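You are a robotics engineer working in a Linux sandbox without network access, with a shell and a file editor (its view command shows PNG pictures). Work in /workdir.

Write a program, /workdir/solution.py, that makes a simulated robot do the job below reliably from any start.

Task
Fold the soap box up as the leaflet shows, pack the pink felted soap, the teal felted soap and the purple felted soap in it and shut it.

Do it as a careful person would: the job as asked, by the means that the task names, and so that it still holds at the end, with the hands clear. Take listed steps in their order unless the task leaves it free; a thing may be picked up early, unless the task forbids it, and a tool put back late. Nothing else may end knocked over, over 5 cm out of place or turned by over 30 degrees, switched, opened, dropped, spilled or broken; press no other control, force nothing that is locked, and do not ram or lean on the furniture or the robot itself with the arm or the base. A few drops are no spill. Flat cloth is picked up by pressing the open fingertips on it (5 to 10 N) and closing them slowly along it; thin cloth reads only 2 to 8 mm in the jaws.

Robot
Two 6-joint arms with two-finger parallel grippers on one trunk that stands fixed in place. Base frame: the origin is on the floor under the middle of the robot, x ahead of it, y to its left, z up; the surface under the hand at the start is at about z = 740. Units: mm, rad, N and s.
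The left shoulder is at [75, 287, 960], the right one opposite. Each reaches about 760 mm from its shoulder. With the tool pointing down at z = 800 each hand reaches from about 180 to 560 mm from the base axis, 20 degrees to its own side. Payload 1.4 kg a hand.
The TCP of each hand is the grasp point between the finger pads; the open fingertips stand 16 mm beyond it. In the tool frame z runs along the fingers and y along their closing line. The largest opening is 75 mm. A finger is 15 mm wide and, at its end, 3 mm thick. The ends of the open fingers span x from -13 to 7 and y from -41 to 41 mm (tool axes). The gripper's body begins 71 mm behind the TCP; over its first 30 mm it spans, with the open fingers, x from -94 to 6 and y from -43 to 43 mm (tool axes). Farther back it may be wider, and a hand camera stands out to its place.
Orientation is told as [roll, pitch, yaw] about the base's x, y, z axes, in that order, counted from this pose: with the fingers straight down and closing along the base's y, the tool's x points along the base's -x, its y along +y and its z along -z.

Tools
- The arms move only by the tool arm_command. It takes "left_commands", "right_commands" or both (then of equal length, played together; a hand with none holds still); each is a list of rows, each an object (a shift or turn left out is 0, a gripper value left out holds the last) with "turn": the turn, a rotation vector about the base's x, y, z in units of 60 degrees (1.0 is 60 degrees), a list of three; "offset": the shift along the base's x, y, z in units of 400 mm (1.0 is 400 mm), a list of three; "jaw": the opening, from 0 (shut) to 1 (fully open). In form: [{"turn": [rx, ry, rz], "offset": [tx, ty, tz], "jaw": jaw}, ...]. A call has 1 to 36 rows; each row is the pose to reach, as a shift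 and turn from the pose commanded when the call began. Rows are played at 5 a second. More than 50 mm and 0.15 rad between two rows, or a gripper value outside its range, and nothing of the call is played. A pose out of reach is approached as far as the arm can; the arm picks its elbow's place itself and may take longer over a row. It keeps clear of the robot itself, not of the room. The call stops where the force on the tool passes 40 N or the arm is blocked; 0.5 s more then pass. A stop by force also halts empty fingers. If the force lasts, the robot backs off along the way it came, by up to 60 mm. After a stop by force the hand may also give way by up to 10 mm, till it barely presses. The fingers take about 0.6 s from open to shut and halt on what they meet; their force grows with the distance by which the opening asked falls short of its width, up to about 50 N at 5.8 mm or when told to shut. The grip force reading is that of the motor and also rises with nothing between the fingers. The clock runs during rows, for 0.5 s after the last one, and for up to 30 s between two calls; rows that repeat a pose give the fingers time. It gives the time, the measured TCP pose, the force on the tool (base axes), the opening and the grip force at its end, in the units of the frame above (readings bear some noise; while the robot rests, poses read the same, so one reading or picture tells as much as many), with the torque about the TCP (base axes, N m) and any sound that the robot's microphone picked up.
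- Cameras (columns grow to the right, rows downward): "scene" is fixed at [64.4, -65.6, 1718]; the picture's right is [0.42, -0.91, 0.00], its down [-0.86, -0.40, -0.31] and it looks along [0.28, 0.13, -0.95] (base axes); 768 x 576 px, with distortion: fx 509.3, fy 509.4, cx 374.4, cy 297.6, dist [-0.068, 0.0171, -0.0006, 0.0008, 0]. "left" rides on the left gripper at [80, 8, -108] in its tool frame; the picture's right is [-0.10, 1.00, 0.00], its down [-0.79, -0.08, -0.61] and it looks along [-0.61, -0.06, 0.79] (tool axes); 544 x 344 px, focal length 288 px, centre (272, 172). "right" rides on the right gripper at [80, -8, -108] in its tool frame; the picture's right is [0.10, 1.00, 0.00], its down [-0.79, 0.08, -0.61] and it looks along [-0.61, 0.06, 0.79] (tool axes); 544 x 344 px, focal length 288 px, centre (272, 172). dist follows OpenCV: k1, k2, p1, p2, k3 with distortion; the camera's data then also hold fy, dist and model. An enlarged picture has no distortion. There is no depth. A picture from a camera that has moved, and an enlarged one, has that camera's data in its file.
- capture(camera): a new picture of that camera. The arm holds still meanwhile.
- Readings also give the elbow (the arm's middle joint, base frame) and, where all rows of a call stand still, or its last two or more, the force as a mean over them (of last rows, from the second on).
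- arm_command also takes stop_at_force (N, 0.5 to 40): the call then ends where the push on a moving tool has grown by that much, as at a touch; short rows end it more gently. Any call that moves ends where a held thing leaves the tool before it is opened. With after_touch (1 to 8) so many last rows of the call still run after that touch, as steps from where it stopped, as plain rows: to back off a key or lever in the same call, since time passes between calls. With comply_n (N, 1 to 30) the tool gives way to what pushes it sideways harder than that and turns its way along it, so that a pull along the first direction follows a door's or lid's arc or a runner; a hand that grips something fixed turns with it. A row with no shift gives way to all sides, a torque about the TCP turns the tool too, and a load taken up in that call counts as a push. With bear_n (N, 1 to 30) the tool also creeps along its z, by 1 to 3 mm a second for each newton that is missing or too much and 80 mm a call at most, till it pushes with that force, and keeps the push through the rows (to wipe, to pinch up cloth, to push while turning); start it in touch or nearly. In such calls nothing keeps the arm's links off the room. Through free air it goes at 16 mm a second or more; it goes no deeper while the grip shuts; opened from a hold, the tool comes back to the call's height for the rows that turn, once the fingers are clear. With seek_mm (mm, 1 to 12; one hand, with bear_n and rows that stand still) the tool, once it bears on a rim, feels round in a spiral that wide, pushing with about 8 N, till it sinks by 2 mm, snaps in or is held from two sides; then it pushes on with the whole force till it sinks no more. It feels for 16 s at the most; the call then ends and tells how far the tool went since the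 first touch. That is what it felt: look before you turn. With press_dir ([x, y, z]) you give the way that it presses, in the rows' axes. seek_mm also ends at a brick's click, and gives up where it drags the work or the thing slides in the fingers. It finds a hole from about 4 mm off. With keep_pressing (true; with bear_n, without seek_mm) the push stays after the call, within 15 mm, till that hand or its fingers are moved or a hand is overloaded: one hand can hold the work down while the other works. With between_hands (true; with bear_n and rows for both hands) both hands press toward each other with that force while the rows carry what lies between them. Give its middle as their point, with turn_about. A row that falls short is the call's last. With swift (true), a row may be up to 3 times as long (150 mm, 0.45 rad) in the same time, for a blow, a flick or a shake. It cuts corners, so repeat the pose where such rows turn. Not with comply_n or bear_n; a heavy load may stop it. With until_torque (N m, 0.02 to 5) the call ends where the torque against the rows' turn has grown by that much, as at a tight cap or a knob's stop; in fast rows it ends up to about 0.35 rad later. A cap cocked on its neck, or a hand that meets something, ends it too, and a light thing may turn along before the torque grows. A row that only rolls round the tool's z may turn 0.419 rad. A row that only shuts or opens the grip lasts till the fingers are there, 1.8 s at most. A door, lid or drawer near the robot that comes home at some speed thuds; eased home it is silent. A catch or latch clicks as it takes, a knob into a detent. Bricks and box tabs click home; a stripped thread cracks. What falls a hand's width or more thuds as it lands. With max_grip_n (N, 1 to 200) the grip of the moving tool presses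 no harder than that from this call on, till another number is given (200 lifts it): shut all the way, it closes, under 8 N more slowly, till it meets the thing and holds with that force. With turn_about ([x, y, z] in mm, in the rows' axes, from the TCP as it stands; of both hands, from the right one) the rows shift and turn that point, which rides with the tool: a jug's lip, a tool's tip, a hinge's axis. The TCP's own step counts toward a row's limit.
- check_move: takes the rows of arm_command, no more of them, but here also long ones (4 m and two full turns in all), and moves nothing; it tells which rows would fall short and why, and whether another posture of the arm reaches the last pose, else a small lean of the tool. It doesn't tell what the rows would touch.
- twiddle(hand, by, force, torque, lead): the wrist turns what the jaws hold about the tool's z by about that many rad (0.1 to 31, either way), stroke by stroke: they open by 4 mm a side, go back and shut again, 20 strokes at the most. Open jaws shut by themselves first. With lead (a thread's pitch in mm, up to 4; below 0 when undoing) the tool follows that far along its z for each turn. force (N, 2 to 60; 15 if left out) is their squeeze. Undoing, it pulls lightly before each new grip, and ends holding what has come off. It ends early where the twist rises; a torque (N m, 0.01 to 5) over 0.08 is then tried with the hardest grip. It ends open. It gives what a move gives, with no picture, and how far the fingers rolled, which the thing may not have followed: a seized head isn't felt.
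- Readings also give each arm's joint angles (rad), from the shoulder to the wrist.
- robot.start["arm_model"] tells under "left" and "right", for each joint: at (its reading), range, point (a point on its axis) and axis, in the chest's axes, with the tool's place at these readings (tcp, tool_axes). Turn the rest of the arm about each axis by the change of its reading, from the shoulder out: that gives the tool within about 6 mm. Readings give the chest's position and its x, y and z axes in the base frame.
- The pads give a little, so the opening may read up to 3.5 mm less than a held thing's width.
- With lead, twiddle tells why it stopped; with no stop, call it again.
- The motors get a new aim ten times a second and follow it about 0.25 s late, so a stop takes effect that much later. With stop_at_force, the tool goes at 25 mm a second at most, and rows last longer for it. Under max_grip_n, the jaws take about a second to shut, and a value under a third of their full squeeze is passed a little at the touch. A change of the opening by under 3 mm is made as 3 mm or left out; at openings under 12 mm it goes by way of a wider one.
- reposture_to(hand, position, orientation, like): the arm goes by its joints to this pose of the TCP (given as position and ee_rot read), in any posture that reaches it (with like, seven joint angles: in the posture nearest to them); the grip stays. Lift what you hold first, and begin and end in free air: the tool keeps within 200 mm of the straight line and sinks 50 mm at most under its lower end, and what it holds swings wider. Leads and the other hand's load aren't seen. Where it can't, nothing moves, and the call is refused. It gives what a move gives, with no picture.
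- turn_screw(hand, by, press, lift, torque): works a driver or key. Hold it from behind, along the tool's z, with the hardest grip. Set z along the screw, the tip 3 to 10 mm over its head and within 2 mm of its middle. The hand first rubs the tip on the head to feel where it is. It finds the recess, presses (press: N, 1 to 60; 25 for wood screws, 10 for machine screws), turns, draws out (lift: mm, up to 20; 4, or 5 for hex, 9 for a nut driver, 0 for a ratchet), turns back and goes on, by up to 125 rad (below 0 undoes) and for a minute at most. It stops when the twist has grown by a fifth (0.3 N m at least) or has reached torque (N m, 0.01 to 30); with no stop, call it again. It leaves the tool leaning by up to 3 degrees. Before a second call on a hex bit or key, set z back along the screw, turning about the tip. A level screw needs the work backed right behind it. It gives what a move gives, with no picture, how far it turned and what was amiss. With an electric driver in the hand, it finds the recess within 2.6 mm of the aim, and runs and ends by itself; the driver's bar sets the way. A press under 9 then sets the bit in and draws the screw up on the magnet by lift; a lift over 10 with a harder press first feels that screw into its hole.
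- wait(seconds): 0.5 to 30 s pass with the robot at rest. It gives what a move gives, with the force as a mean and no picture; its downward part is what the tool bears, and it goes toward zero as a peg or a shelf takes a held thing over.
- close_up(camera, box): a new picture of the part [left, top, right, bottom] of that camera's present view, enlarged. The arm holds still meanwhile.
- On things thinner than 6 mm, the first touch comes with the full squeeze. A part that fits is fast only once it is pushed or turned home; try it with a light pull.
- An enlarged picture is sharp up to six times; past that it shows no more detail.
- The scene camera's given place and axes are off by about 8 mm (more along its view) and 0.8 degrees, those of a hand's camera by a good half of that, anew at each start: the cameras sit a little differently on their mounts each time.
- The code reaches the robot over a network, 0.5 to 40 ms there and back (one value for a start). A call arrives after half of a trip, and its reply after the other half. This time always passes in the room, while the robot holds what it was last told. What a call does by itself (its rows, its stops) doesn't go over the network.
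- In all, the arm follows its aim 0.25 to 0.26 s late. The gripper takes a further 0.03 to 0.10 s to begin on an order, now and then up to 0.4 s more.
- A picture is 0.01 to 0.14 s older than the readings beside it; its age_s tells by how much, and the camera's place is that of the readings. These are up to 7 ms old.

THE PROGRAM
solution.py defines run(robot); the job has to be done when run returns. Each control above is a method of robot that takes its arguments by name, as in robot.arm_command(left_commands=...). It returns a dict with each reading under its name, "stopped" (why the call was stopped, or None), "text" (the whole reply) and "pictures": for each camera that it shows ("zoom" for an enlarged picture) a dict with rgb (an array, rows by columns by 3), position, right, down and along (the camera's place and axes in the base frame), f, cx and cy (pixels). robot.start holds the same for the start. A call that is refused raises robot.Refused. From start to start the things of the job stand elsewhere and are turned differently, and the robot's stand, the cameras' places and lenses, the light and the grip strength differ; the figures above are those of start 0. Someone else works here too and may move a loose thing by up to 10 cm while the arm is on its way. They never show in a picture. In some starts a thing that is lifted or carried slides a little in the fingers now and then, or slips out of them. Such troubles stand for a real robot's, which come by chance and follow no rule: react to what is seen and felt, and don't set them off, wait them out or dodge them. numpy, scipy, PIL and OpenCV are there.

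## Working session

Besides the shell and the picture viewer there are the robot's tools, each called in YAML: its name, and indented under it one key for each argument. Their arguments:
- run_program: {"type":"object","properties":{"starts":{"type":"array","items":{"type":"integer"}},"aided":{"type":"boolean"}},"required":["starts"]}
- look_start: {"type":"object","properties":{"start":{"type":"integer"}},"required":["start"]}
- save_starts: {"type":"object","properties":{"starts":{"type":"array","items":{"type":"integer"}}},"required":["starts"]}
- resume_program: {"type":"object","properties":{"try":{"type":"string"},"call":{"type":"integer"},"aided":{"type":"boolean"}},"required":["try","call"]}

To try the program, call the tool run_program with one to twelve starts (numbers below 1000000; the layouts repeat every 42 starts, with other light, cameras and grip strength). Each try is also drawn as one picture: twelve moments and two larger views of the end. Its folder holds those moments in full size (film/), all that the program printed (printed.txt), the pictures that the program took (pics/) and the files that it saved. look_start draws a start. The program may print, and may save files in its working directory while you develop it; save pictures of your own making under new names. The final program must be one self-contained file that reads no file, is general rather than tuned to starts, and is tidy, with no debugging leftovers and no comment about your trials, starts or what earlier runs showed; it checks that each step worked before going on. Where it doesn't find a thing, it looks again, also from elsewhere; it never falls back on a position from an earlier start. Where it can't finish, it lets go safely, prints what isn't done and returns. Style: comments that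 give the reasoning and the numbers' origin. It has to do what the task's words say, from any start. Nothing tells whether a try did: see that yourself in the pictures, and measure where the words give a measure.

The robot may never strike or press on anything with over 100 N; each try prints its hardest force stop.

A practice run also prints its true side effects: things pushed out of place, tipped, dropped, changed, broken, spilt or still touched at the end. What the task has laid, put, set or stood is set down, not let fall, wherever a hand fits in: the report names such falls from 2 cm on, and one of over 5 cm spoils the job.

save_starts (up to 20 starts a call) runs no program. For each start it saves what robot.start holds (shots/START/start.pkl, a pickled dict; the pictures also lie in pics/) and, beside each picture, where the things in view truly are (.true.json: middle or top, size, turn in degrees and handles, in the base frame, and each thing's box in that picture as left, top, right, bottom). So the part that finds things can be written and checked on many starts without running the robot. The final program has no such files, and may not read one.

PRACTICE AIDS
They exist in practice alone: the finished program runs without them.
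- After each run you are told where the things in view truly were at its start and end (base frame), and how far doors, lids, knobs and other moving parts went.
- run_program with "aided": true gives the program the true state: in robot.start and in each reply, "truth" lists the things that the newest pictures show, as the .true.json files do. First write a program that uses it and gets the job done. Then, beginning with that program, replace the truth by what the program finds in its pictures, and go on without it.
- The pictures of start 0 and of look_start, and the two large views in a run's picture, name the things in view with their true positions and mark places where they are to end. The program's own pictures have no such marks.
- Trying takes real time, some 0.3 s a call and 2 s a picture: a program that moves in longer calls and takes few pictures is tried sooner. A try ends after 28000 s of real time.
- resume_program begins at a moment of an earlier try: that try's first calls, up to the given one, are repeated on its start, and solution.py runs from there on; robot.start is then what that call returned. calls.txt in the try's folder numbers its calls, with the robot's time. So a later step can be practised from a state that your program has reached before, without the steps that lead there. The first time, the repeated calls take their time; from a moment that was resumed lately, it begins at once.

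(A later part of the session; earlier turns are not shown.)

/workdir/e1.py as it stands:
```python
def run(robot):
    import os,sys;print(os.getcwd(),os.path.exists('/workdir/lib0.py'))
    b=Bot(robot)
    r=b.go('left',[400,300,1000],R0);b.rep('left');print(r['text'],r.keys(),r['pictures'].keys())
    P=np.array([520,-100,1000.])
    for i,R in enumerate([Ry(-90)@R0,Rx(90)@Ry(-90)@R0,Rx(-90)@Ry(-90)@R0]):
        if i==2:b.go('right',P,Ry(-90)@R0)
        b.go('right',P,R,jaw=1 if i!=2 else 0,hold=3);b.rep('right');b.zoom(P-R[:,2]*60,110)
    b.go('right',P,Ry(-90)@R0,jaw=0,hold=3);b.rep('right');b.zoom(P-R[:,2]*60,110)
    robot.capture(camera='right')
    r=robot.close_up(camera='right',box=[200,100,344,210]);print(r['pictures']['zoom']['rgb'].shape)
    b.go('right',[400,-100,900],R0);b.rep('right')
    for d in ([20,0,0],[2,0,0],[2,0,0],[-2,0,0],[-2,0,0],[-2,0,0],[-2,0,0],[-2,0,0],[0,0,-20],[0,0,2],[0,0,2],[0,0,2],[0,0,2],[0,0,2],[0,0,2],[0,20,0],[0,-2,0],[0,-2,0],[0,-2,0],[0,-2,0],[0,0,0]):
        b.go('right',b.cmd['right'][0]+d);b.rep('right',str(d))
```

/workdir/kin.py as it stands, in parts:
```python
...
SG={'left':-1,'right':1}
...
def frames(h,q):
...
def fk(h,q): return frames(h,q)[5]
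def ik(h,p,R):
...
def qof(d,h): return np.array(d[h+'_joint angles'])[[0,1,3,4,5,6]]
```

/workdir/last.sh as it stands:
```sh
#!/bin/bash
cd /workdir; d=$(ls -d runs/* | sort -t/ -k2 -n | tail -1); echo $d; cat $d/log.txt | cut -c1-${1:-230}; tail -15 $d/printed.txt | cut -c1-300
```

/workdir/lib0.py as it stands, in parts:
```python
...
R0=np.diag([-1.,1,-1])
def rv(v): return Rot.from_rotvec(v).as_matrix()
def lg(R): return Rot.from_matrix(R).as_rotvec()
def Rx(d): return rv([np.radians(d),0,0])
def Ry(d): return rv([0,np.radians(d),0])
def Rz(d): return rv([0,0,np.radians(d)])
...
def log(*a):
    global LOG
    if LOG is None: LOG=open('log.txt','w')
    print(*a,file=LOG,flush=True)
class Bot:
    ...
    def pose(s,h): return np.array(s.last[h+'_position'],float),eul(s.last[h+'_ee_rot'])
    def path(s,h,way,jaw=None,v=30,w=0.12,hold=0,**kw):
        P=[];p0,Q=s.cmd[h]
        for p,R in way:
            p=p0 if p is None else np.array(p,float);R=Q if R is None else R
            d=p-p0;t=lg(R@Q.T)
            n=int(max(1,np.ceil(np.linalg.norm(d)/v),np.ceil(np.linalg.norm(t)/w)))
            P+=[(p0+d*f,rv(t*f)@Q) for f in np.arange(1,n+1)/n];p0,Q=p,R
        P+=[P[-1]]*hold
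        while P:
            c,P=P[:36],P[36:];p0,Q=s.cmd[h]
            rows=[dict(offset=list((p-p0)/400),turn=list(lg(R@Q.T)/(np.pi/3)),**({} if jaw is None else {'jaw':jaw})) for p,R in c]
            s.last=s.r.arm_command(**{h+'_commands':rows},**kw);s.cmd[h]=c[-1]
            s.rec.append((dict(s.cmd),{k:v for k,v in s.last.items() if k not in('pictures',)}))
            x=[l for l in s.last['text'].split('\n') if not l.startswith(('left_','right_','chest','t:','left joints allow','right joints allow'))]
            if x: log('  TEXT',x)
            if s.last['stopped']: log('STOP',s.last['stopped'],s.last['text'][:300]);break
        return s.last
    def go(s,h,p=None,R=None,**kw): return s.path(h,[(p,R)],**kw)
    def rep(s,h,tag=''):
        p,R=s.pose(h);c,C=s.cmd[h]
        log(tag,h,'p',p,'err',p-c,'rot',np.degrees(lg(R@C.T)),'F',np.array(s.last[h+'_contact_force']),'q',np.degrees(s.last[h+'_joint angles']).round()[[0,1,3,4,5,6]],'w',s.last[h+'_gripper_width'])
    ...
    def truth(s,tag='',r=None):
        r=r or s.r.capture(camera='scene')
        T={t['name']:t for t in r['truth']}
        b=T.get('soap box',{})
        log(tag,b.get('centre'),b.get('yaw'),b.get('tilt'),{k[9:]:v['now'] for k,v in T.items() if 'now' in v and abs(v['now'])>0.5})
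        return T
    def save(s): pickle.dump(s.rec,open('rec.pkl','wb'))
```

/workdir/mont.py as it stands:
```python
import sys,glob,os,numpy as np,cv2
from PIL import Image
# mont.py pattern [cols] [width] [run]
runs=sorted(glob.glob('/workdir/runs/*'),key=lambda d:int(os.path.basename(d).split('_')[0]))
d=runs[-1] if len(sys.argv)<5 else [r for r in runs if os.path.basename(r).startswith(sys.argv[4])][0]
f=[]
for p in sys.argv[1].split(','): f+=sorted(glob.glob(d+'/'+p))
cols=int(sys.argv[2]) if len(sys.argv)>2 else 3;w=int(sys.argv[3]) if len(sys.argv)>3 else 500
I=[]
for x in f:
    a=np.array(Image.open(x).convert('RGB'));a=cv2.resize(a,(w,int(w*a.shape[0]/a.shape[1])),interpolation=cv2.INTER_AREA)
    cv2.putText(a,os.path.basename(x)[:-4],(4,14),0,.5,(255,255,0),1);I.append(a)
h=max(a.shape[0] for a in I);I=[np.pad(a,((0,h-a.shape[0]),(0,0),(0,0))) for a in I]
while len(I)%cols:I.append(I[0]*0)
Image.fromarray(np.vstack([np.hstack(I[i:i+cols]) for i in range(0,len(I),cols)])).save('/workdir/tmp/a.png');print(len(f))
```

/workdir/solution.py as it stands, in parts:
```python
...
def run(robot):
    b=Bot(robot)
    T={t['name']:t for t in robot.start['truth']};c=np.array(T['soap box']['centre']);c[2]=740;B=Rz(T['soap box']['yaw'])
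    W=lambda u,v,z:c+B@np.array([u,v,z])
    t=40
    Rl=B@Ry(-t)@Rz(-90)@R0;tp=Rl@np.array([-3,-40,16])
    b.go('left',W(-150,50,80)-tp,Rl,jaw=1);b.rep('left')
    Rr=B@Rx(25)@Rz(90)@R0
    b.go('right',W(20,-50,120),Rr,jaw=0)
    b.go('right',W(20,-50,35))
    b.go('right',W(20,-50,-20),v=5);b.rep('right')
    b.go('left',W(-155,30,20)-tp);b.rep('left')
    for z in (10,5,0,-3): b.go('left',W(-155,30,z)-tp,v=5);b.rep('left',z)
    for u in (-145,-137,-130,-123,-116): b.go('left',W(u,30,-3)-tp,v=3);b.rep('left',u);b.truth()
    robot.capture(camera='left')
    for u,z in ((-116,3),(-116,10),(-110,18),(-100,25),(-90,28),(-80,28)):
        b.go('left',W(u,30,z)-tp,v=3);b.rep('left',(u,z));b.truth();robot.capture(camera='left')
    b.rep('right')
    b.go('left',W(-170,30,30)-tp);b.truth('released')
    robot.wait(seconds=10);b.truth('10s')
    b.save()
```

View /workdir/tmp/a.png

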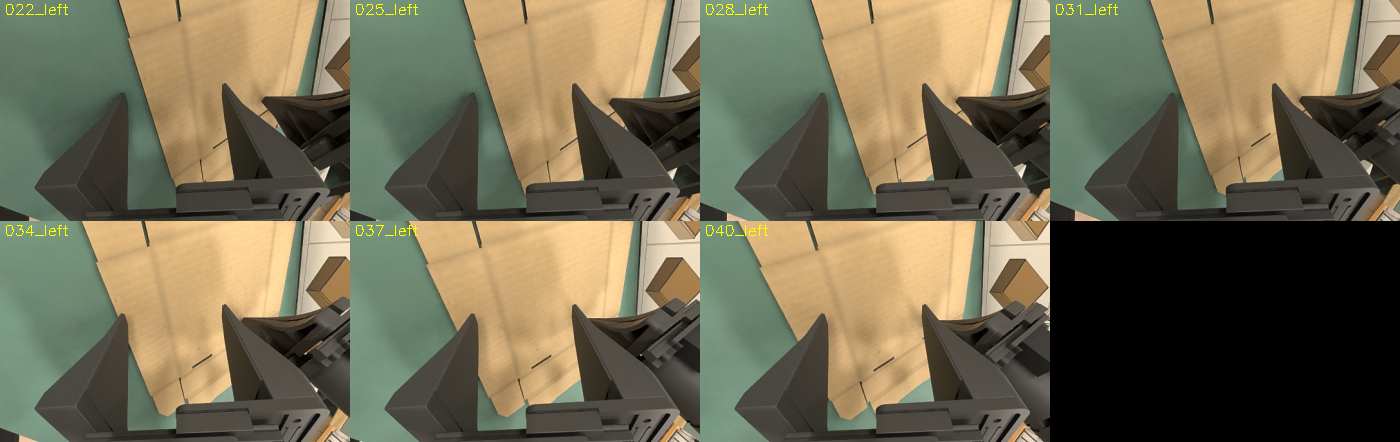

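```bash
cd /workdir; cat >> kin.py <<'E'
def jac(h,q,pt=None):
    F=frames(h,q);s=SG[h];p=F[5][0] if pt is None else pt
    A=[F[0][1][:,2]*s,F[1][1][:,1],F[2][1][:,1],F[3][1][:,1],-s*F[4][1][:,0],-s*F[4][1][:,2]]
    O=[F[0][0],F[1][0],F[2][0],F[3][0],F[4][0],F[4][0]]
    return np.array([np.r_[np.cross(a,p-o),a] for a,o in zip(A,O)]).T
E
cat > k2.py <<'E'
from kin import *;import pickle
np.set_printoptions(precision=2,suppress=True,linewidth=200)
for run,h,n in (('006_start12','left',99),('006_start12','right',99),('008_start14','left',13),('008_start14','right',13)):
    rec=pickle.load(open(f'runs/{run}/rec.pkl','rb'))[:n];X=[];Y=[]
    for c,r in rec:
        q=qof(r,h);qc=ik(h,*c[h]);J=jac(h,q);tau=-J.T@np.r_[np.array(r[h+'_contact_force'])/1000,r[h+'_moment']]
        X.append(qc-q);Y.append(tau)
    X=np.array(X);Y=np.array(Y)
    print(run,h,[np.polyfit(X[:,j],Y[:,j],1).round(2).tolist()+[round(np.std(Y[:,j]-np.polyval(np.polyfit(X[:,j],Y[:,j],1),X[:,j])),2)] for j in range(6)])
    if h=='left':
        for x,y in list(zip(X,Y))[(10 if n>50 else 4):]: print(np.degrees(x),y)
E
python3 k2.py
```

```text
006_start12 left [[27.52, -0.12, np.float64(0.32)], [27.66, -0.0, np.float64(0.52)], [80.47, 0.34, np.float64(0.83)], [31.33, 0.27, np.float64(0.67)], [22.73, 0.01, np.float64(0.16)], [12.98, 0.01, np.float64(0.11)]]
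[ 0.16  0.72 -0.58  0.13 -0.01  0.14] [ 0.55 -0.52 -2.01 -1.37 -0.29 -0.05]
[ 0.16  0.72 -0.23 -0.1  -0.01  0.14] [ 0.32  0.28 -0.48 -0.58 -0.22  0.02]
[ 0.16  0.51 -0.09 -0.33 -0.01  0.14] [ 0.52  0.75  0.15 -0.31 -0.4   0.09]
[ 0.16  0.44  0.08 -0.31 -0.01  0.14] [ 0.27 -0.19 -0.7  -0.48 -0.13 -0.06]
[ 0.16  1.12  0.12 -0.98 -0.01  0.14] [ 0.32  0.91 -0.17 -0.68 -0.26  0.01]
[ 0.22  1.99  0.25 -1.8  -0.13  0.02] [-0.38  1.72  0.66 -0.45  0.03 -0.06]
[-0.72  1.03 -0.12 -1.91  0.1  -0.8 ] [-0.57  0.66 -0.76 -1.01  0.23 -0.2 ]
[-0.85  0.96 -0.26 -2.39  0.62 -0.94] [-0.64  0.58 -0.95 -1.12  0.29 -0.26]
[-0.91  1.08 -0.53 -2.8   1.31 -1.  ] [-0.86  0.42 -1.13 -1.18  0.45 -0.27]
[-0.73  1.08 -0.6  -3.38  1.71 -0.99] [-1.16  0.36 -1.61 -1.6   0.64 -0.36]
[-0.28 -0.37 -0.64 -2.05  1.19 -0.71] [-0.36 -0.48 -0.44 -0.11  0.36 -0.09]
[-0.33 -0.89 -0.74 -1.09  0.91 -0.64] [-0.62 -0.89 -0.76 -0.14  0.55 -0.15]
[-0.29 -0.66 -0.51  0.23  0.5  -0.37] [-0.16 -0.74 -0.5  -0.02  0.24 -0.06]
[-0.35 -0.68 -0.49  0.28  0.5  -0.32] [-0.17 -0.47 -0.    0.32  0.24 -0.03]
[-0.28 -0.49 -0.43  0.26  0.5  -0.3 ] [-0.22 -0.67 -0.31  0.16  0.29 -0.09]
[-0.54  0.06 -1.05 -1.32  0.39 -0.34] [-0.4  -1.16 -2.65 -1.69  0.4  -0.29]
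[-1.24  0.94 -2.66 -0.66  0.39 -1.04] [-0.36 -0.92 -2.19 -1.44  0.4  -0.29]
[-0.87 -0.13 -0.65  0.07  0.39 -0.95] [ 0.21 -0.01  1.33  1.09 -0.06  0.21]
006_start12 right [[39.16, -0.0, np.float64(0.3)], [75.51, -0.7, np.float64(0.66)], [82.31, -0.37, np.float64(0.55)], [13.15, -0.43, np.float64(0.57)], [0.96, 0.05, np.float64(0.11)], [59.03, 0.04, np.float64(0.06)]]
008_start14 left [[28.73, -0.35, np.float64(0.64)], [34.04, 0.64, np.float64(1.0)], [53.7, 0.37, np.float64(1.25)], [8.69, 0.22, np.float64(0.66)], [4.03, -0.19, np.float64(0.32)], [8.04, 0.08, np.float64(0.12)]]
[0.44 0.52 0.07 0.07 0.55 0.33] [ 0.33  0.87  0.43  0.17 -0.39  0.22]
[ 0.27  0.51  0.1  -0.4   0.43  0.1 ] [ 0.18  0.88  0.7   0.33 -0.3   0.14]
[ 0.27  0.5   0.12 -0.36  0.43  0.21] [-0.01  0.63  0.28  0.14 -0.18  0.09]
[ 0.16  1.49  0.06 -0.99  0.03  0.1 ] [ 0.18  1.45 -0.16 -0.07 -0.49  0.13]
[ 0.04  2.23 -0.22 -1.11 -0.37  0.1 ] [-0.24  2.82  0.17  0.16 -0.66  0.19]
[-1.04  2.82 -1.38 -1.8  -1.18 -0.53] [-1.36  3.31 -2.24 -0.9  -0.56 -0.14]
[-1.74  3.53 -1.6  -3.81 -1.5  -0.71] [-1.98  4.25 -2.54 -1.2  -0.64 -0.14]
[-2.3   4.09 -1.98 -5.43 -1.79 -0.99] [-2.66  4.24 -3.4  -1.81 -0.42 -0.28]
[-3.24  5.3  -2.49 -7.25 -2.58 -1.59] [-0.48  1.13  1.4   0.59 -0.01  0.13]
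008_start14 right [[118.94, -0.1, np.float64(0.37)], [75.92, -1.38, np.float64(1.42)], [91.05, -0.56, np.float64(0.59)], [-8.47, -1.84, np.float64(0.9)], [39.27, 0.23, np.float64(0.12)], [13.58, -0.12, np.float64(0.11)]]
```

```bash
cd /workdir; python3 - <<'E'
s=open('/workdir/lib0.py').read()
s=s.replace("'left joints allow',","'stops so far','left joints allow',")
s=s.replace("s.last['text'][:300]);break","'');s.cmd={k:s.pose(k) for k in s.cmd};break")
s=s.replace("    def rep(","""    def sync(s,h,p,R):
        s.last=s.r.reposture_to(hand=h,position=[float(x) for x in p],orientation=[float(x) for x in Rot.from_matrix(R@R0).as_euler('xyz')]);s.cmd[h]=(np.array(p,float),R)
    def rep(""")
open('/workdir/lib0.py','w').write(s)
E
cat > e3.py <<'E'
import sys;sys.path.insert(0,'/workdir')
from lib0 import *
def run(robot):
    b=Bot(robot)
    T={t['name']:t for t in robot.start['truth']};c=np.array(T['soap box']['centre']);c[2]=740;B=Rz(T['soap box']['yaw'])
    W=lambda u,v,z:c+B@np.array([u,v,z])
    t=20
    Rl=B@Ry(-t)@Rz(-90)@R0;tp=Rl@np.array([-3,-40,16])
    b.sync('left',W(-150,50,80)-tp,Rl);b.rep('left')
    Rr=B@Rx(25)@Rz(90)@R0
    b.sync('right',W(20,-50,120),Rr)
    b.go('right',W(20,-50,35),jaw=0)
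    b.go('right',W(20,-50,-25),v=5);b.rep('right')
    z0=None
    for u in range(-125,-160,-3):
        b.path('left',[(W(u,40,14)-tp,None),(W(u,40,-3)-tp,None)],v=5);b.rep('left',u)
        p,R=b.pose('left');z=(p+R@[-3,-40,16])[2];log(z)
        if z0 is None:z0=z
        if z<z0-1.5:break
    z=z-740
    robot.capture(camera='left')
    for du,dz in ((4,-1),(8,0),(11,3),(13,7),(15,12),(18,18),(24,25),(32,28),(42,30),(52,30)):
        b.go('left',W(u+du,40,z+dz)-tp,v=2);b.rep('left',(u+du,dz));b.truth();robot.capture(camera='left')
    b.rep('right')
    b.go('left',W(-150,40,70)-tp);b.truth('released')
    robot.wait(seconds=10);b.truth('10s')
    b.save()
E
cp e3.py solution.py
```

```text
(no output)
```

run_program:
  starts: [14]
  aided: true

```text
start 14: the program ran to its end; ended at 46 s after 44 calls; force stops 0; side effects: soap box is still touched; picture: runs/009_start14/film.png
truly, at the start (base frame, mm): soap box middle [487.0, 94.0, 741.0], turned -12.0 degrees; pink felted soap middle [407.0, -402.0, 755.0], turned 6.0 degrees; soap box inside top [488.0, 96.0, 743.0], turned -12.0 degrees; teal felted soap middle [398.0, -317.0, 755.0], turned 6.0 degrees; purple felted soap middle [390.0, -232.0, 755.0], turned 6.0 degrees; soap tray middle [398.0, -317.0, 746.0], turned 6.0 degrees; soap box left front ear middle [356.0, 8.0, 741.0], turned to -0.0 degrees (shut 90.0, open 0.0); soap box left side middle [380.0, 118.0, 741.0], turned to 0.0 degrees (shut 90.0, open 0.0); soap box inner wall middle [452.0, -66.0, 741.0], turned to 0.0 degrees (shut 90.0, open 0.0); soap box wall top middle [458.0, -40.0, 741.0], turned to -0.0 degrees (shut 90.0, open 0.0); soap box left back ear middle [404.0, 225.0, 741.0], turned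 to 0.0 degrees (shut 90.0, open 0.0); soap box front wall middle [463.0, -14.0, 741.0], turned to -0.0 degrees (shut 90.0, open 0.0); soap box back wall middle [511.0, 202.0, 741.0], turned to -0.0 degrees (shut 90.0, open 0.0); soap box right front ear middle [570.0, -39.0, 741.0], turned to -0.0 degrees (shut 90.0, open 0.0); soap box left lid wing middle [436.0, 329.0, 741.0], turned to 0.0 degrees (shut 90.0, open 0.0); soap box right side middle [595.0, 70.0, 741.0], turned to 0.0 degrees (shut 90.0, open 0.0)
truly, at the end (base frame, mm): soap box middle [489.0, 95.0, 741.0], turned -12.0 degrees; pink felted soap middle [407.0, -402.0, 755.0], turned 6.0 degrees; soap box inside top [490.0, 97.0, 743.0], turned -12.0 degrees; teal felted soap middle [398.0, -317.0, 755.0], turned 6.0 degrees; purple felted soap middle [390.0, -232.0, 755.0], turned 6.0 degrees; soap box front wall middle [466.0, -12.0, 742.0], turned to 0.0 degrees (shut 90.0, open 0.0); soap box wall top middle [460.0, -39.0, 742.0], turned to -0.0 degrees (shut 90.0, open 0.0); soap box right side middle [597.0, 72.0, 742.0], turned to 0.0 degrees (shut 90.0, open 0.0); soap box left side middle [382.0, 119.0, 742.0], turned to 0.0 degrees (shut 90.0, open 0.0); soap box right front ear middle [573.0, -38.0, 742.0], turned to 0.0 degrees (shut 90.0, open 0.0); soap box left back ear middle [405.0, 226.0, 742.0], turned to 0.0 degrees (shut 90.0, open 0.0); soap box inner wall middle [454.0, -64.0, 742.0], turned to -0.0 degrees (shut 90.0, open 0.0); soap box left front ear middle [358.0, 9.0, 742.0], turned to 0.0 degrees (shut 90.0, open 0.0); soap box back wall middle [513.0, 203.0, 741.0], turned to 0.0 degrees (shut 90.0, open 0.0); soap box right back ear middle [620.0, 179.0, 742.0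], turned to 0.0 degrees (shut 90.0, open 0.0); soap box left lid wing middle [438.0, 330.0, 742.0], turned to 0.0 degrees (shut 90.0, open 0.0)
truly, parts that move: soap box left front ear turns from 90 (shut) to 0 (open) degrees: -0 at the start, -0 to -0 on the way, 0 at the end; soap box left side turns from 90 (shut) to 0 (open) degrees: 0 at the start, 0 to 0.1 on the way, 0 at the end; soap box inner wall turns from 90 (shut) to 0 (open) degrees: 0 at the start, 0 to 0 on the way, -0 at the end; soap box wall top turns from 90 (shut) to 0 (open) degrees: -0 at the start, -0 to -0 on the way, -0 at the end; soap box left back ear turns from 90 (shut) to 0 (open) degrees: 0 at the start, 0 to 0 on the way, 0 at the end; soap box front wall turns from 90 (shut) to 0 (open) degrees: -0 at the start, -0 to -0 on the way, 0 at the end; soap box back wall turns from 90 (shut) to 0 (open) degrees: -0 at the start, -0 to -0 on the way, 0 at the end; soap box right front ear turns from 90 (shut) to 0 (open) degrees: -0 at the start, -0 to -0 on the way, 0 at the end
```

```bash
cd /workdir; ./last.sh; python3 mont.py 'pics/0[1-9]*_left.png' 4 350
```

```text
runs/009_start14
 left p [382.4 167.9 847.9] err [-0.3 -2.5 -0.8] rot [-0.1  0.4 -0.2] F [ 3.8 -3.7 -0.7] q [ 32.  12. 127.  23.  96. -71.] w 74.9
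 right p [499.3  44.8 762.2] err [ 3.1  3.9 47.2] rot [ 0.5 -0.7 -0.3] F [-2.5 -2.1 13.1] q [ 36.  67.  51.  42.  74. -39.] w 0.0
-125 left p [404.4 154.6 774. ] err [-0.7 -0.8  8.3] rot [-0.3  0.1  0. ] F [-4.4  1.9  7.2] q [ 32.  28. 126.   7.  96. -71.] w 74.9
745.3015860663193
-128 left p [405.  153.7 774.9] err [ 2.8 -2.3  9.2] rot [-0.6 -0.4 -0.1] F [-1.   0.9  6.3] q [ 32.  28. 126.   7.  96. -71.] w 74.9
745.9265127436591
-131 left p [402.3 154.7 774.8] err [ 3.1 -1.9  9.1] rot [-0.5 -0.5 -0.1] F [-0.9  1.1  6.3] q [ 32.  27. 127.   6.  97. -71.] w 74.9
745.7563934160455
-134 left p [400.  156.3 774.5] err [ 3.7 -0.9  8.8] rot [-0.3 -0.5  0. ] F [-0.7 -0.5  6.8] q [ 32.  27. 127.   6.  97. -71.] w 74.9
745.5074690426759
-137 left p [396.7 157.1 772.2] err [ 3.4 -0.8  6.5] rot [-0.3 -0.4 -0.1] F [-0.1  0.5  5.1] q [ 33.  27. 128.   6.  97. -71.] w 74.9
743.2712418209522
(-133, -1) left p [397.6 157.4 773.1] err [0.3 0.4 2.1] rot [-0.2 -0.4  0. ] F [-2.4  1.7  2.1] q [ 32.  27. 128.   6.  97. -71.] w 74.9
 [488.0, 95.0, 741.0] -12.0 0 {}
(-129, 0) left p [398.1 157.6 772.7] err [-3.1  1.4  0.7] rot [0.  0.1 0. ] F [-3.   2.6  1.2] q [ 32.  27. 127.   7.  97. -71.] w 74.9
 [488.0, 95.0, 741.0] -12.0 0 {}
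(-126, 3) left p [398.8 158.2 773.5] err [-5.3  2.6 -1.5] rot [0.4 0.6 0.1] F [-2.8  1.   0.6] q [ 32.  27. 127.   8.  97. -71.] w 74.9
 [488.0, 95.0, 741.0] -12.0 0 {}
(-124, 7) left p [404.1 155.1 777.5] err [-2.  -0.1 -1.5] rot [0.  0.1 0.1] F [-2.3  0.6 -1. ] q [ 32.  27. 125.   8.  97. -71.] w 74.9
 [488.0, 95.0, 741.0] -12.0 0 {}
(-122, 12) left p [404.1 156.  779.1] err [-3.9  1.3 -4.9] rot [0.5 0.6 0.1] F [-0.8  0.5 -1.8] q [ 32.  27. 125.  10.  97. -71.] w 74.9
 [488.0, 95.0, 741.0] -12.0 0 {}
(-119, 18) left p [407.2 155.4 784.4] err [-3.8  1.3 -5.6] rot [0.4 0.6 0.2] F [-0.9  0.2 -2.8] q [ 32.  27. 124.  11.  97. -71.] w 74.9
 [488.0, 95.0, 741.0] -12.0 0 {}
(-113, 25) left p [413.6 154.2 791.6] err [-3.2  1.3 -5.4] rot [0.5 0.6 0.2] F [-0.9 -0.9 -1.8] q [ 32.  27. 122.  13.  97. -71.] w 74.9
 [488.0, 95.0, 741.0] -12.0 0 {}
(-105, 28) left p [422.7 152.  798.6] err [-1.9  0.8 -1.4] rot [0.1 0.1 0.2] F [-3.7  1.9 -0.3] q [ 31.  27. 120.  15.  97. -72.] w 74.9
 [488.0, 95.0, 741.0] -12.0 0 {}
(-95, 30) left p [434.5 148.1 804.8] err [ 0.1 -1.   2.8] rot [-0.2 -0.5  0.2] F [-3.2  2.2  1.6] q [ 31.  28. 117.  16.  96. -72.] w 74.9
 [488.0, 95.0, 741.0] -12.0 0 {}
(-85, 30) left p [437.3 148.9 805.8] err [-6.9  1.8  3.8] rot [ 0.4  0.6 -0.2] F [-7.4  2.4  2.4] q [ 30.  28. 115.  19.  96. -73.] w 74.9
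 [489.0, 95.0, 741.0] -12.0 0 {}
 right p [500.5  46.1 762.1] err [ 4.3  5.2 47.1] rot [ 1.1 -0.7 -0.8] F [-1.6 -2.1 13.3] q [ 36.  67.  51.  41.  73. -38.] w 0.0
released [489.0, 95.0, 741.0] -12.0 0 {}
10s [489.0, 95.0, 741.0] -12.0 0 {}
11
```

View /workdir/tmp/a.png

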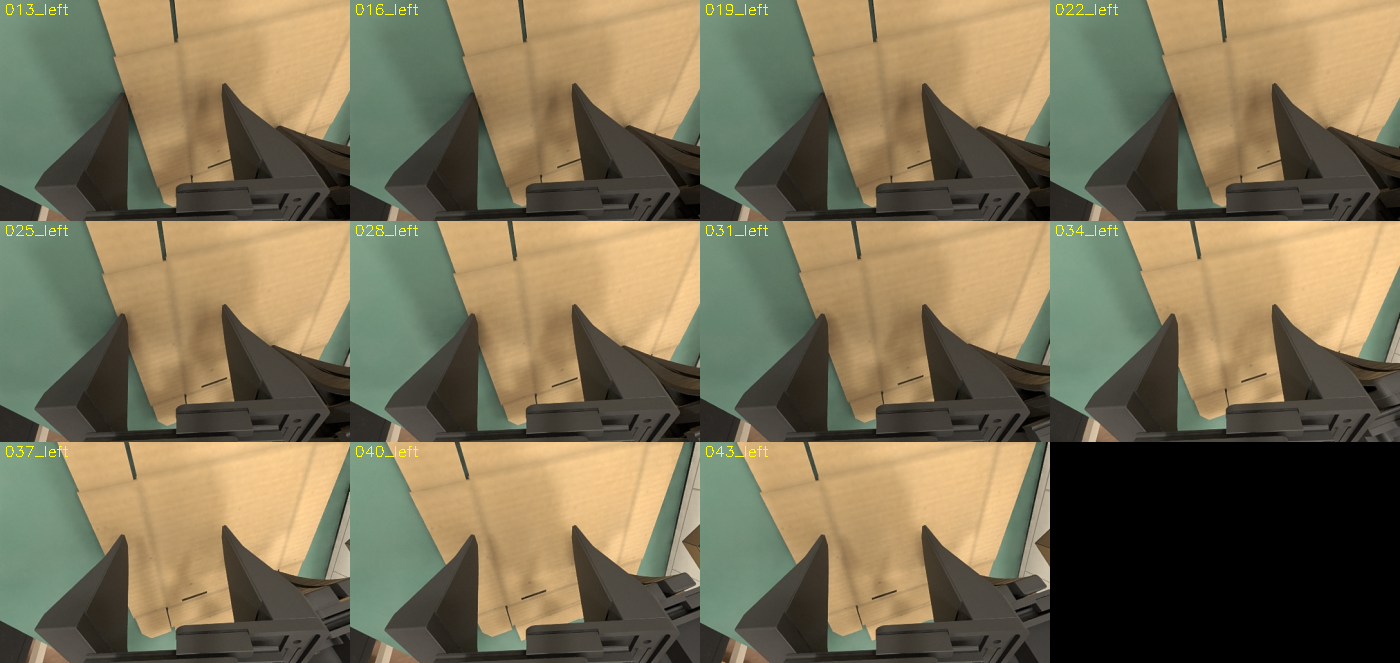

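```bash
cd /workdir; cat > e4.py <<'E'
import sys;sys.path.insert(0,'/workdir')
from lib0 import *
def run(robot):
    b=Bot(robot);rng=np.random.default_rng(0)
    b.sync('left',[350,350,950],R0)
    for P,R in (([420,-60,756],R0),([450,-30,756],Rx(30)@Rz(70)@R0)):
        P=np.array(P,float)
        b.sync('right',P+[0,0,100],R);b.go('right',P+[0,0,20],jaw=0)
        for i in range(8):
            b.go('right',P+[0,0,40]+rng.uniform(-20,20,3),rv(rng.uniform(-.1,.1,3))@R,hold=4)
        b.go('right',P+[0,0,10],R)
        for i in range(30):
            b.go('right',P+[0,0,-22]+rng.uniform(-1,1,3)*[10,10,12],rv(rng.uniform(-.07,.07,3))@R,v=6,hold=4)
        b.go('right',P+[0,0,60],R)
    b.save()
E
cp e4.py solution.py
cat > k3.py <<'E'
from kin import *;import pickle,glob
np.set_printoptions(precision=2,suppress=True,linewidth=200)
rec=pickle.load(open(sorted(glob.glob('runs/*/rec.pkl'))[-1],'rb'));h='right';X=[];Y=[];W=[];Js=[]
for c,r in rec:
    if not any('mean' in k for k in r) and 'mean' not in r['text']: continue
    q=qof(r,h);qc=ik(h,*c[h]);J=jac(h,q);w=np.r_[np.array(r[h+'_contact_force'])/1000,r[h+'_moment']]
    X.append(qc-q);Y.append(-J.T@w)
print(rec[5][1]['text'][-500:])
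X=np.array(X);Y=np.array(Y);print(len(X))
A=np.c_[X,np.ones(len(X))];K=np.linalg.lstsq(A,Y,rcond=None)[0];print(K.T,np.std(Y-A@K,0),np.degrees(X.std(0)))
print(np.c_[np.degrees(X),Y][:12])
E
```

```text
(no output)
```

run_program:
  starts: [14]

```text
start 14: the program ran to its end; ended at 154 s after 85 calls; force stops 0; side effects: none; picture: runs/010_start14/film.png
truly, at the start (base frame, mm): soap box middle [487.0, 94.0, 741.0], turned -12.0 degrees; pink felted soap middle [407.0, -402.0, 755.0], turned 6.0 degrees; soap box inside top [488.0, 96.0, 743.0], turned -12.0 degrees; teal felted soap middle [398.0, -317.0, 755.0], turned 6.0 degrees; purple felted soap middle [390.0, -232.0, 755.0], turned 6.0 degrees; soap tray middle [398.0, -317.0, 746.0], turned 6.0 degrees; soap box left front ear middle [356.0, 8.0, 741.0], turned to -0.0 degrees (shut 90.0, open 0.0); soap box left side middle [380.0, 118.0, 741.0], turned to 0.0 degrees (shut 90.0, open 0.0); soap box inner wall middle [452.0, -66.0, 741.0], turned to 0.0 degrees (shut 90.0, open 0.0); soap box wall top middle [458.0, -40.0, 741.0], turned to -0.0 degrees (shut 90.0, open 0.0); soap box left back ear middle [404.0, 225.0, 741.0], turned to 0.0 degrees (shut 90.0, open 0.0); soap box front wall middle [463.0, -14.0, 741.0], turned to -0.0 degrees (shut 90.0, open 0.0); soap box back wall middle [511.0, 202.0, 741.0], turned to -0.0 degrees (shut 90.0, open 0.0); soap box right front ear middle [570.0, -39.0, 741.0], turned to -0.0 degrees (shut 90.0, open 0.0); soap box left lid wing middle [436.0, 329.0, 741.0], turned to 0.0 degrees (shut 90.0, open 0.0); soap box right side middle [595.0, 70.0, 741.0], turned to 0.0 degrees (shut 90.0, open 0.0)
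truly, at the end (base frame, mm): soap box middle [489.0, 95.0, 742.0], turned -12.0 degrees; pink felted soap middle [407.0, -402.0, 755.0], turned 6.0 degrees; soap box inside top [489.0, 97.0, 743.0], turned -12.0 degrees; teal felted soap middle [398.0, -317.0, 755.0], turned 6.0 degrees; purple felted soap middle [390.0, -232.0, 755.0], turned 6.0 degrees; soap box wall top middle [460.0, -39.0, 742.0], turned to 0.2 degrees (shut 90.0, open 0.0); soap box front wall middle [466.0, -13.0, 742.0], turned to -0.0 degrees (shut 90.0, open 0.0); soap box inner wall middle [455.0, -65.0, 742.0], turned to 0.0 degrees (shut 90.0, open 0.0); soap box left front ear middle [358.0, 8.0, 742.0], turned to 0.0 degrees (shut 90.0, open 0.0); soap box right front ear middle [573.0, -38.0, 742.0], turned to -0.0 degrees (shut 90.0, open 0.0); soap box left side middle [381.0, 118.0, 742.0], turned to 0.0 degrees (shut 90.0, open 0.0); soap box right side middle [597.0, 72.0, 742.0], turned to 0.0 degrees (shut 90.0, open 0.0); soap box left lid wing middle [437.0, 330.0, 742.0], turned to 0.0 degrees (shut 90.0, open 0.0); leaflet middle [708.0, -16.0, 888.0], turned -89.0 degrees; soap box left back ear middle [405.0, 226.0, 742.0], turned to -0.0 degrees (shut 90.0, open 0.0); soap box back wall middle [512.0, 203.0, 742.0], turned to -0.0 degrees (shut 90.0, open 0.0)
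truly, parts that move: soap box left front ear turns from 90 (shut) to 0 (open) degrees: -0 at the start, -0 to -0 on the way, 0 at the end; soap box left side turns from 90 (shut) to 0 (open) degrees: 0 at the start, 0 to 0 on the way, 0 at the end; soap box inner wall turns from 90 (shut) to 0 (open) degrees: 0 at the start, 0 to 0 on the way, 0 at the end; soap box wall top turns from 90 (shut) to 0 (open) degrees: -0 at the start, -0 to 0.2 on the way, 0.2 at the end; soap box left back ear turns from 90 (shut) to 0 (open) degrees: 0 at the start, 0 to 0 on the way, -0 at the end; soap box front wall turns from 90 (shut) to 0 (open) degrees: -0 at the start, -0 to -0 on the way, -0 at the end; soap box back wall turns from 90 (shut) to 0 (open) degrees: -0 at the start, -0 to -0 on the way, -0 at the end; soap box right front ear turns from 90 (shut) to 0 (open) degrees: -0 at the start, -0 to -0 on the way, -0 at the end
```

```bash
cd /workdir; ./last.sh; python3 k3.py
```

```text
runs/010_start14
t_position: [423.0, -64.4, 809.2]
right_ee_rot: [0.089, 0.044, 0.035]
right_contact_force: [3.8, 3.0, -0.8]
right_mean force: [5.32, 3.27, -0.94]
right_moment: [-0.02, 0.01, -0.05]
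right_gripper_width: 0.0
right_gripper_force: 44.3
right_joint angles: [0.492, 0.916, 0.0, 1.192, 1.033, 1.471, 0.459]
right_elbow: [262.0, -192.1, 1120.8]
right joints allow a turn about the tool's z of: [1.571, -2.618]
chest position: [-0.1, 0.0, 959.9]
chest axes: [[1.0, 0.0, 0.0], [0.0, 1.0, 0.0], [0.0, 0.0, 1.0]]
76
[[ 52.51  -4.7   20.14  -0.52  -6.75  -9.66  -0.  ]
 [ 15.42  31.1   87.48  -9.4    4.35  -7.5    0.11]
 [  8.01 -18.14 116.97  -3.13   1.41  -2.33   0.1 ]
 [  9.52 -32.5   70.66   4.04   1.92  -6.04  -0.  ]
 [ -8.36   4.47  -2.49   0.66   6.09  -2.52  -0.  ]
 [ -0.13  -1.05  -1.23  -0.66  -0.15   8.17  -0.01]] [0.28 0.49 0.7  0.48 0.12 0.12] [0.37 1.45 0.75 2.05 1.07 0.64]
[[ 0.07  0.94 -0.78  0.64  0.56 -0.26 -0.58 -0.79 -1.61 -1.31  0.24  0.07]
 [-0.15 -0.81  0.18 -0.08 -0.37  0.2   0.4   0.62  1.81  1.53 -0.14 -0.15]
 [-0.21  0.78 -0.58  0.44  0.33 -0.34 -0.22 -1.2  -2.06 -1.61  0.04  0.1 ]
 [ 0.07 -1.13  0.27 -0.24  0.25  0.08  0.2   0.69  1.76  1.44 -0.01 -0.09]
 [-0.16 -0.85 -0.02  0.28 -0.15  0.03 -0.14  0.37  1.3   1.15  0.1  -0.17]
 [ 0.2   0.64  0.58 -0.31  0.28  0.27  0.24  0.64  0.29 -0.08 -0.05  0.05]
 [ 0.2   0.6  -0.35  0.28  0.38  0.25 -0.29 -1.16 -2.21 -1.73  0.05  0.18]
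 [-0.24 -0.73 -0.11  0.07 -0.23 -0.06  0.03 -0.05  0.9   0.93 -0.01 -0.09]
 [ 0.58  2.17  0.34 -1.56 -0.45  0.34  0.78  1.63 -0.36 -1.34 -0.2   0.21]
 [-0.23  2.74  1.65 -3.54  0.92 -0.23  0.4   5.    3.33  0.49  0.1  -0.13]
 [ 0.08  4.13  0.47 -3.71  2.06 -0.78  0.29  4.35  0.96 -1.45  0.2  -0.  ]
 [ 0.57  3.58 -0.29 -2.73 -0.31 -0.    0.3   2.5  -0.11 -1.59 -0.01  0.12]]cat: runs/010_start14/log.txt: No such file or directory
```

```bash
cd /workdir; cat > k3.py <<'E'
from kin import *;import pickle,glob
from scipy.optimize import least_squares
np.set_printoptions(precision=2,suppress=True,linewidth=200)
rec=pickle.load(open('runs/010_start14/rec.pkl','rb'));h='right';X=[];Js=[];Fm=[];free=[]
for c,r in rec:
    if 'right_mean force' not in r: continue
    q=qof(r,h);qc=ik(h,*c[h]);p,R=fk(h,q);tip=p+R@[0,0,16]
    if c[h][0][2]>750: free.append(qc-q);continue
    X.append(qc-q);Js.append(jac(h,q,tip)[:3]/1000);Fm.append(r['right_mean force'])
X=np.array(X);Fm=np.array(Fm);sg=np.std(free,0);print(np.degrees(sg),np.degrees(np.mean(free,0)))
def res(k,ret=False):
    K=np.r_[k[0],80,k[1],k[2],k[3],k[4]];o=[];FF=[]
    for x,J in zip(X,Js):
        A=J.T/K[:,None]/sg[:,None];F=np.linalg.lstsq(A,x/sg,rcond=None)[0];o.append(A@F-x/sg);FF.append(F)
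    return np.array(FF) if ret else np.ravel(o)
s=least_squares(res,[80,80,10,10,10]);print(s.x,np.std(s.fun.reshape(-1,6),0))
F=res(s.x,True);print([np.polyfit(F[:,i],-Fm[:,i],1) for i in range(3)],np.std(F+Fm,0))
E
python3 k3.py
```

```text
[0.23 0.89 0.51 0.4  0.27 0.24] [ 0.01 -0.09 -0.05  0.09  0.08 -0.02]
[155.9   93.82   5.     9.46   6.91] [1.31 0.78 1.04 0.22 0.58 1.68]
[array([0.72, 1.25]), array([0.51, 0.77]), array([ 0.84, -2.02])] [4.35 2.55 1.55]
```

```bash
cd /workdir; cat >> kin.py <<'E'
KP=np.array([80,80,80,10,10,10.])
def loaded(h,p,R,F,pt):
    q=ik(h,p,R);J=jac(h,q,p+R@pt)[:3]/1000
    return fk(h,q+J.T@np.array(F,float)/KP)
SD=np.radians([.25,.9,.6,.4,.3,.25])
def felt(b,h,pt):
    q=qof(b.last,h);p,R=fk(h,q);J=jac(h,q,p+R@pt)[:3]/1000;x=ik(h,*b.cmd[h])-q
    return np.linalg.lstsq(J.T/KP[:,None]/SD[:,None],x/SD,rcond=None)[0]
E
cat > e3.py <<'E'
import sys;sys.path.insert(0,'/workdir')
from lib0 import *;from kin import *
def run(robot):
    b=Bot(robot)
    T={t['name']:t for t in robot.start['truth']};c=np.array(T['soap box']['centre']);c[2]=740;B=Rz(T['soap box']['yaw'])
    W=lambda u,v,z:c+B@np.array([u,v,z])
    t=20;pt=np.array([-3,-40,16])
    Rl=B@Ry(-t)@Rz(-90)@R0;tp=Rl@pt
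    def L(u,v,z,F=(0,0,0),**kw):
        b.go('left',*loaded('left',W(u,v,z)-tp,Rl,B@F,pt),**kw)
        p,R=b.pose('left');x=B.T@(p+R@pt-c);log((u,v,z),F,'tip',x,'F',B.T@felt(b,'left',pt),'rot',np.degrees(lg(R@Rl.T)));return x
    b.sync('left',W(-150,50,80)-tp,Rl)
    Rr=B@Rx(40)@Rz(90)@R0;pr=np.array([0,0,16])
    b.sync('right',W(0,-60,120),Rr)
    b.go('right',W(0,-60,20)-Rr@pr,jaw=0)
    b.go('right',W(0,-60,3)-Rr@pr,v=5)
    b.go('right',*loaded('right',W(0,-60,3)-Rr@pr,Rr,[0,0,-15],pr),v=5);b.rep('right')
    z0=None
    for u in range(-130,-160,-3):
        L(u,40,14);x=L(u,40,-3,v=5)
        if z0 is None:z0=x[2]
        if x[2]<z0-1.5:break
    u,v,z=x
    L(u,v,z,(2,0,-2));L(u,v,z,(5,0,-2));x=L(u+1,v,z,(6,0,-1));b.truth();robot.capture(camera='left')
    for dz in (2,4,7,10):
        L(u+2,v,z+dz,(6,0,dz/5),v=2);b.truth();robot.capture(camera='left')
    for du,dz in ((10,18),(24,25),(38,28),(52,28)):
        L(u+du,v,z+dz,(1,0,0),v=2);b.truth();robot.capture(camera='left')
    b.rep('right')
    L(-150,40,50);b.truth('released')
    robot.wait(seconds=10);b.truth('10s')
    b.save()
E
sed -i 's/def L(u,v,z,F=(0,0,0),\*\*kw)/def L(u,v_,z,F=(0,0,0),**kw)/; s/W(u,v,z)-tp,Rl,B@F/W(u,v_,z)-tp,Rl,B@F/; s/log((u,v,z),F/log(np.array([u,v_,z]),F/' e3.py; cp e3.py solution.py
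```

```text
(no output)
```

run_program:
  starts: [14]
  aided: true

```text
start 14: the program ran to its end; ended at 48 s after 46 calls; force stops 0; side effects: soap box is still touched; picture: runs/011_start14/film.png
truly, at the start (base frame, mm): soap box middle [487.0, 94.0, 741.0], turned -12.0 degrees; pink felted soap middle [407.0, -402.0, 755.0], turned 6.0 degrees; soap box inside top [488.0, 96.0, 743.0], turned -12.0 degrees; teal felted soap middle [398.0, -317.0, 755.0], turned 6.0 degrees; purple felted soap middle [390.0, -232.0, 755.0], turned 6.0 degrees; soap tray middle [398.0, -317.0, 746.0], turned 6.0 degrees; soap box left front ear middle [356.0, 8.0, 741.0], turned to -0.0 degrees (shut 90.0, open 0.0); soap box left side middle [380.0, 118.0, 741.0], turned to 0.0 degrees (shut 90.0, open 0.0); soap box inner wall middle [452.0, -66.0, 741.0], turned to 0.0 degrees (shut 90.0, open 0.0); soap box wall top middle [458.0, -40.0, 741.0], turned to -0.0 degrees (shut 90.0, open 0.0); soap box left back ear middle [404.0, 225.0, 741.0], turned to 0.0 degrees (shut 90.0, open 0.0); soap box front wall middle [463.0, -14.0, 741.0], turned to -0.0 degrees (shut 90.0, open 0.0); soap box back wall middle [511.0, 202.0, 741.0], turned to -0.0 degrees (shut 90.0, open 0.0); soap box right front ear middle [570.0, -39.0, 741.0], turned to -0.0 degrees (shut 90.0, open 0.0); soap box left lid wing middle [436.0, 329.0, 741.0], turned to 0.0 degrees (shut 90.0, open 0.0); soap box right side middle [595.0, 70.0, 741.0], turned to 0.0 degrees (shut 90.0, open 0.0)
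truly, at the end (base frame, mm): soap box middle [492.0, 93.0, 741.0], turned -14.0 degrees; pink felted soap middle [407.0, -402.0, 755.0], turned 6.0 degrees; soap box inside top [492.0, 94.0, 743.0], turned -14.0 degrees; teal felted soap middle [398.0, -317.0, 755.0], turned 6.0 degrees; purple felted soap middle [390.0, -232.0, 755.0], turned 6.0 degrees; soap box front wall middle [465.0, -14.0, 742.0], turned to 0.0 degrees (shut 90.0, open 0.0); soap box wall top middle [458.0, -40.0, 742.0], turned to -0.0 degrees (shut 90.0, open 0.0); soap box left side middle [385.0, 120.0, 742.0], turned to 0.0 degrees (shut 90.0, open 0.0); soap box left back ear middle [412.0, 226.0, 742.0], turned to 0.0 degrees (shut 90.0, open 0.0); soap box inner wall middle [452.0, -66.0, 742.0], turned to -0.0 degrees (shut 90.0, open 0.0); soap box right front ear middle [571.0, -43.0, 742.0], turned to 0.0 degrees (shut 90.0, open 0.0); soap box right side middle [599.0, 66.0, 742.0], turned to 0.0 degrees (shut 90.0, open 0.0); soap box left front ear middle [358.0, 11.0, 742.0], turned to 0.0 degrees (shut 90.0, open 0.0); soap box back wall middle [519.0, 200.0, 741.0], turned to 0.0 degrees (shut 90.0, open 0.0); soap box left lid wing middle [448.0, 329.0, 742.0], turned to 0.0 degrees (shut 90.0, open 0.0); soap box right back ear middle [625.0, 172.0, 742.0], turned to 0.0 degrees (shut 90.0, open 0.0)
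truly, parts that move: soap box left front ear turns from 90 (shut) to 0 (open) degrees: -0 at the start, -0 to -0 on the way, 0 at the end; soap box left side turns from 90 (shut) to 0 (open) degrees: 0 at the start, 0 to 0 on the way, 0 at the end; soap box inner wall turns from 90 (shut) to 0 (open) degrees: 0 at the start, 0 to 0 on the way, -0 at the end; soap box wall top turns from 90 (shut) to 0 (open) degrees: -0 at the start, -0 to -0 on the way, -0 at the end; soap box left back ear turns from 90 (shut) to 0 (open) degrees: 0 at the start, 0 to 0 on the way, 0 at the end; soap box front wall turns from 90 (shut) to 0 (open) degrees: -0 at the start, -0 to -0 on the way, 0 at the end; soap box back wall turns from 90 (shut) to 0 (open) degrees: -0 at the start, -0 to -0 on the way, 0 at the end; soap box right front ear turns from 90 (shut) to 0 (open) degrees: -0 at the start, -0 to -0 on the way, 0 at the end
```

```bash
cd /workdir; ./last.sh; python3 mont.py 'pics/0[1-9]*_left.png' 5 280
```

```text
runs/011_start14
 right p [472.9  25.5 760.7] err [58.9 52.3 75.3] rot [ 12.5 -12.4   1.8] F [-0.8  0.9 17.9] q [ 33.  52.  87.  11.  63. -38.] w 0.0
[-130   40   14] (0, 0, 0) tip [-133.5   42.    15.7] F [-0.2 -0.4  2.5] rot [-0.1  0.4  0. ]
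[-130   40   -3] (0, 0, 0) tip [-131.1   40.5    5.5] F [ 1.5  0.3 -2.3] rot [-0.3  0.2 -0.1]
[-133   40   14] (0, 0, 0) tip [-134.8   41.     9.8] F [-0.8 -0.5  3.8] rot [ 0.2  0.8 -0.2]
[-133   40   -3] (0, 0, 0) tip [-129.5   38.9    5.7] F [ 1.2  0.3 -2.2] rot [-0.6 -0.4 -0.2]
[-136   40   14] (0, 0, 0) tip [-137.3   41.5   10. ] F [-1.3 -0.8  5.7] rot [ 0.   0.6 -0.2]
[-136   40   -3] (0, 0, 0) tip [-132.4   39.8    5.4] F [ 0.9  0.1 -1.5] rot [-0.5 -0.4 -0.2]
[-139   40   14] (0, 0, 0) tip [-139.4   42.1   10.7] F [-1.3 -1.   5.4] rot [ 0.2  0.6 -0.1]
[-139   40   -3] (0, 0, 0) tip [-136.    40.     3.1] F [ 0.6 -0.  -0.7] rot [-0.4 -0.3 -0.1]
[-136.    40.     3.1] (2, 0, -2) tip [-132.9   40.1    4.5] F [ 0.9 -0.2  0.1] rot [-0.5 -0.8 -0.1]
[-136.    40.     3.1] (5, 0, -2) tip [-131.5   40.8    4.9] F [ 3.8 -0.4  0.3] rot [-0.4 -1.   0.2]
[-135.    40.     3.1] (6, 0, -1) tip [-125.3   39.7    7. ] F [ 4.2 -0.4  0.8] rot [-0.8 -2.2  0. ]
 [491.0, 93.0, 741.0] -14.0 0 {}
[-134.    40.     5.1] (6, 0, 0.4) tip [-96.4  32.7  17. ] F [ 0.3 -0.2  2.7] rot [-3.  -7.4 -0.3]
 [491.0, 93.0, 741.0] -14.0 0 {}
[-134.    40.     7.1] (6, 0, 0.8) tip [-96.6  33.1  17.5] F [-0.1 -0.4  4.1] rot [-2.8 -7.3 -0.3]
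 [491.0, 93.0, 741.0] -14.0 0 {}
[-134.    40.    10.1] (6, 0, 1.4) tip [-97.   33.1  20. ] F [ 0.1 -0.4  3.4] rot [-2.4 -7.3 -0.6]
 [491.0, 93.0, 741.0] -14.0 0 {}
[-134.    40.    13.1] (6, 0, 2.0) tip [-98.   34.2  23.2] F [-0.  -0.6  4.6] rot [-2.2 -7.1 -0.6]
 [491.0, 93.0, 741.0] -14.0 0 {}
[-126.    40.    21.1] (1, 0, 0) tip [-117.8   38.    23.1] F [-0.2  0.1 -0.7] rot [-0.5 -1.9 -0.3]
 [491.0, 93.0, 741.0] -14.0 0 {}
[-112.    40.    28.1] (1, 0, 0) tip [-110.6   38.4   32.1] F [ 1.5  0.4 -3. ] rot [-0.1 -0.8 -0.4]
 [491.0, 93.0, 741.0] -14.0 0 {}
[-98.   40.   31.1] (1, 0, 0) tip [-111.1   42.    32. ] F [ 2.4 -0.1 -1.9] rot [ 1.3  1.8 -1.2]
 [491.0, 93.0, 741.0] -14.0 0 {}
[-84.   40.   31.1] (1, 0, 0) tip [-107.6   43.1   36.2] F [ 4.4  0.1 -4.2] rot [ 2.   3.8 -2.2]
 [492.0, 93.0, 741.0] -14.0 0 {}
 right p [473.6  25.5 760.7] err [59.6 52.3 75.3] rot [ 13.4 -10.9  -0.5] F [-0.4 -0.8 16.2] q [ 32.  52.  87.  10.  62. -36.] w 0.0
[-150   40   50] (0, 0, 0) tip [-150.4   40.6   47.5] F [-0.3 -0.3  2.3] rot [ 0.1  0.6 -0.3]
released [492.0, 93.0, 741.0] -14.0 0 {}
10s [492.0, 93.0, 741.0] -14.0 0 {}
9
```

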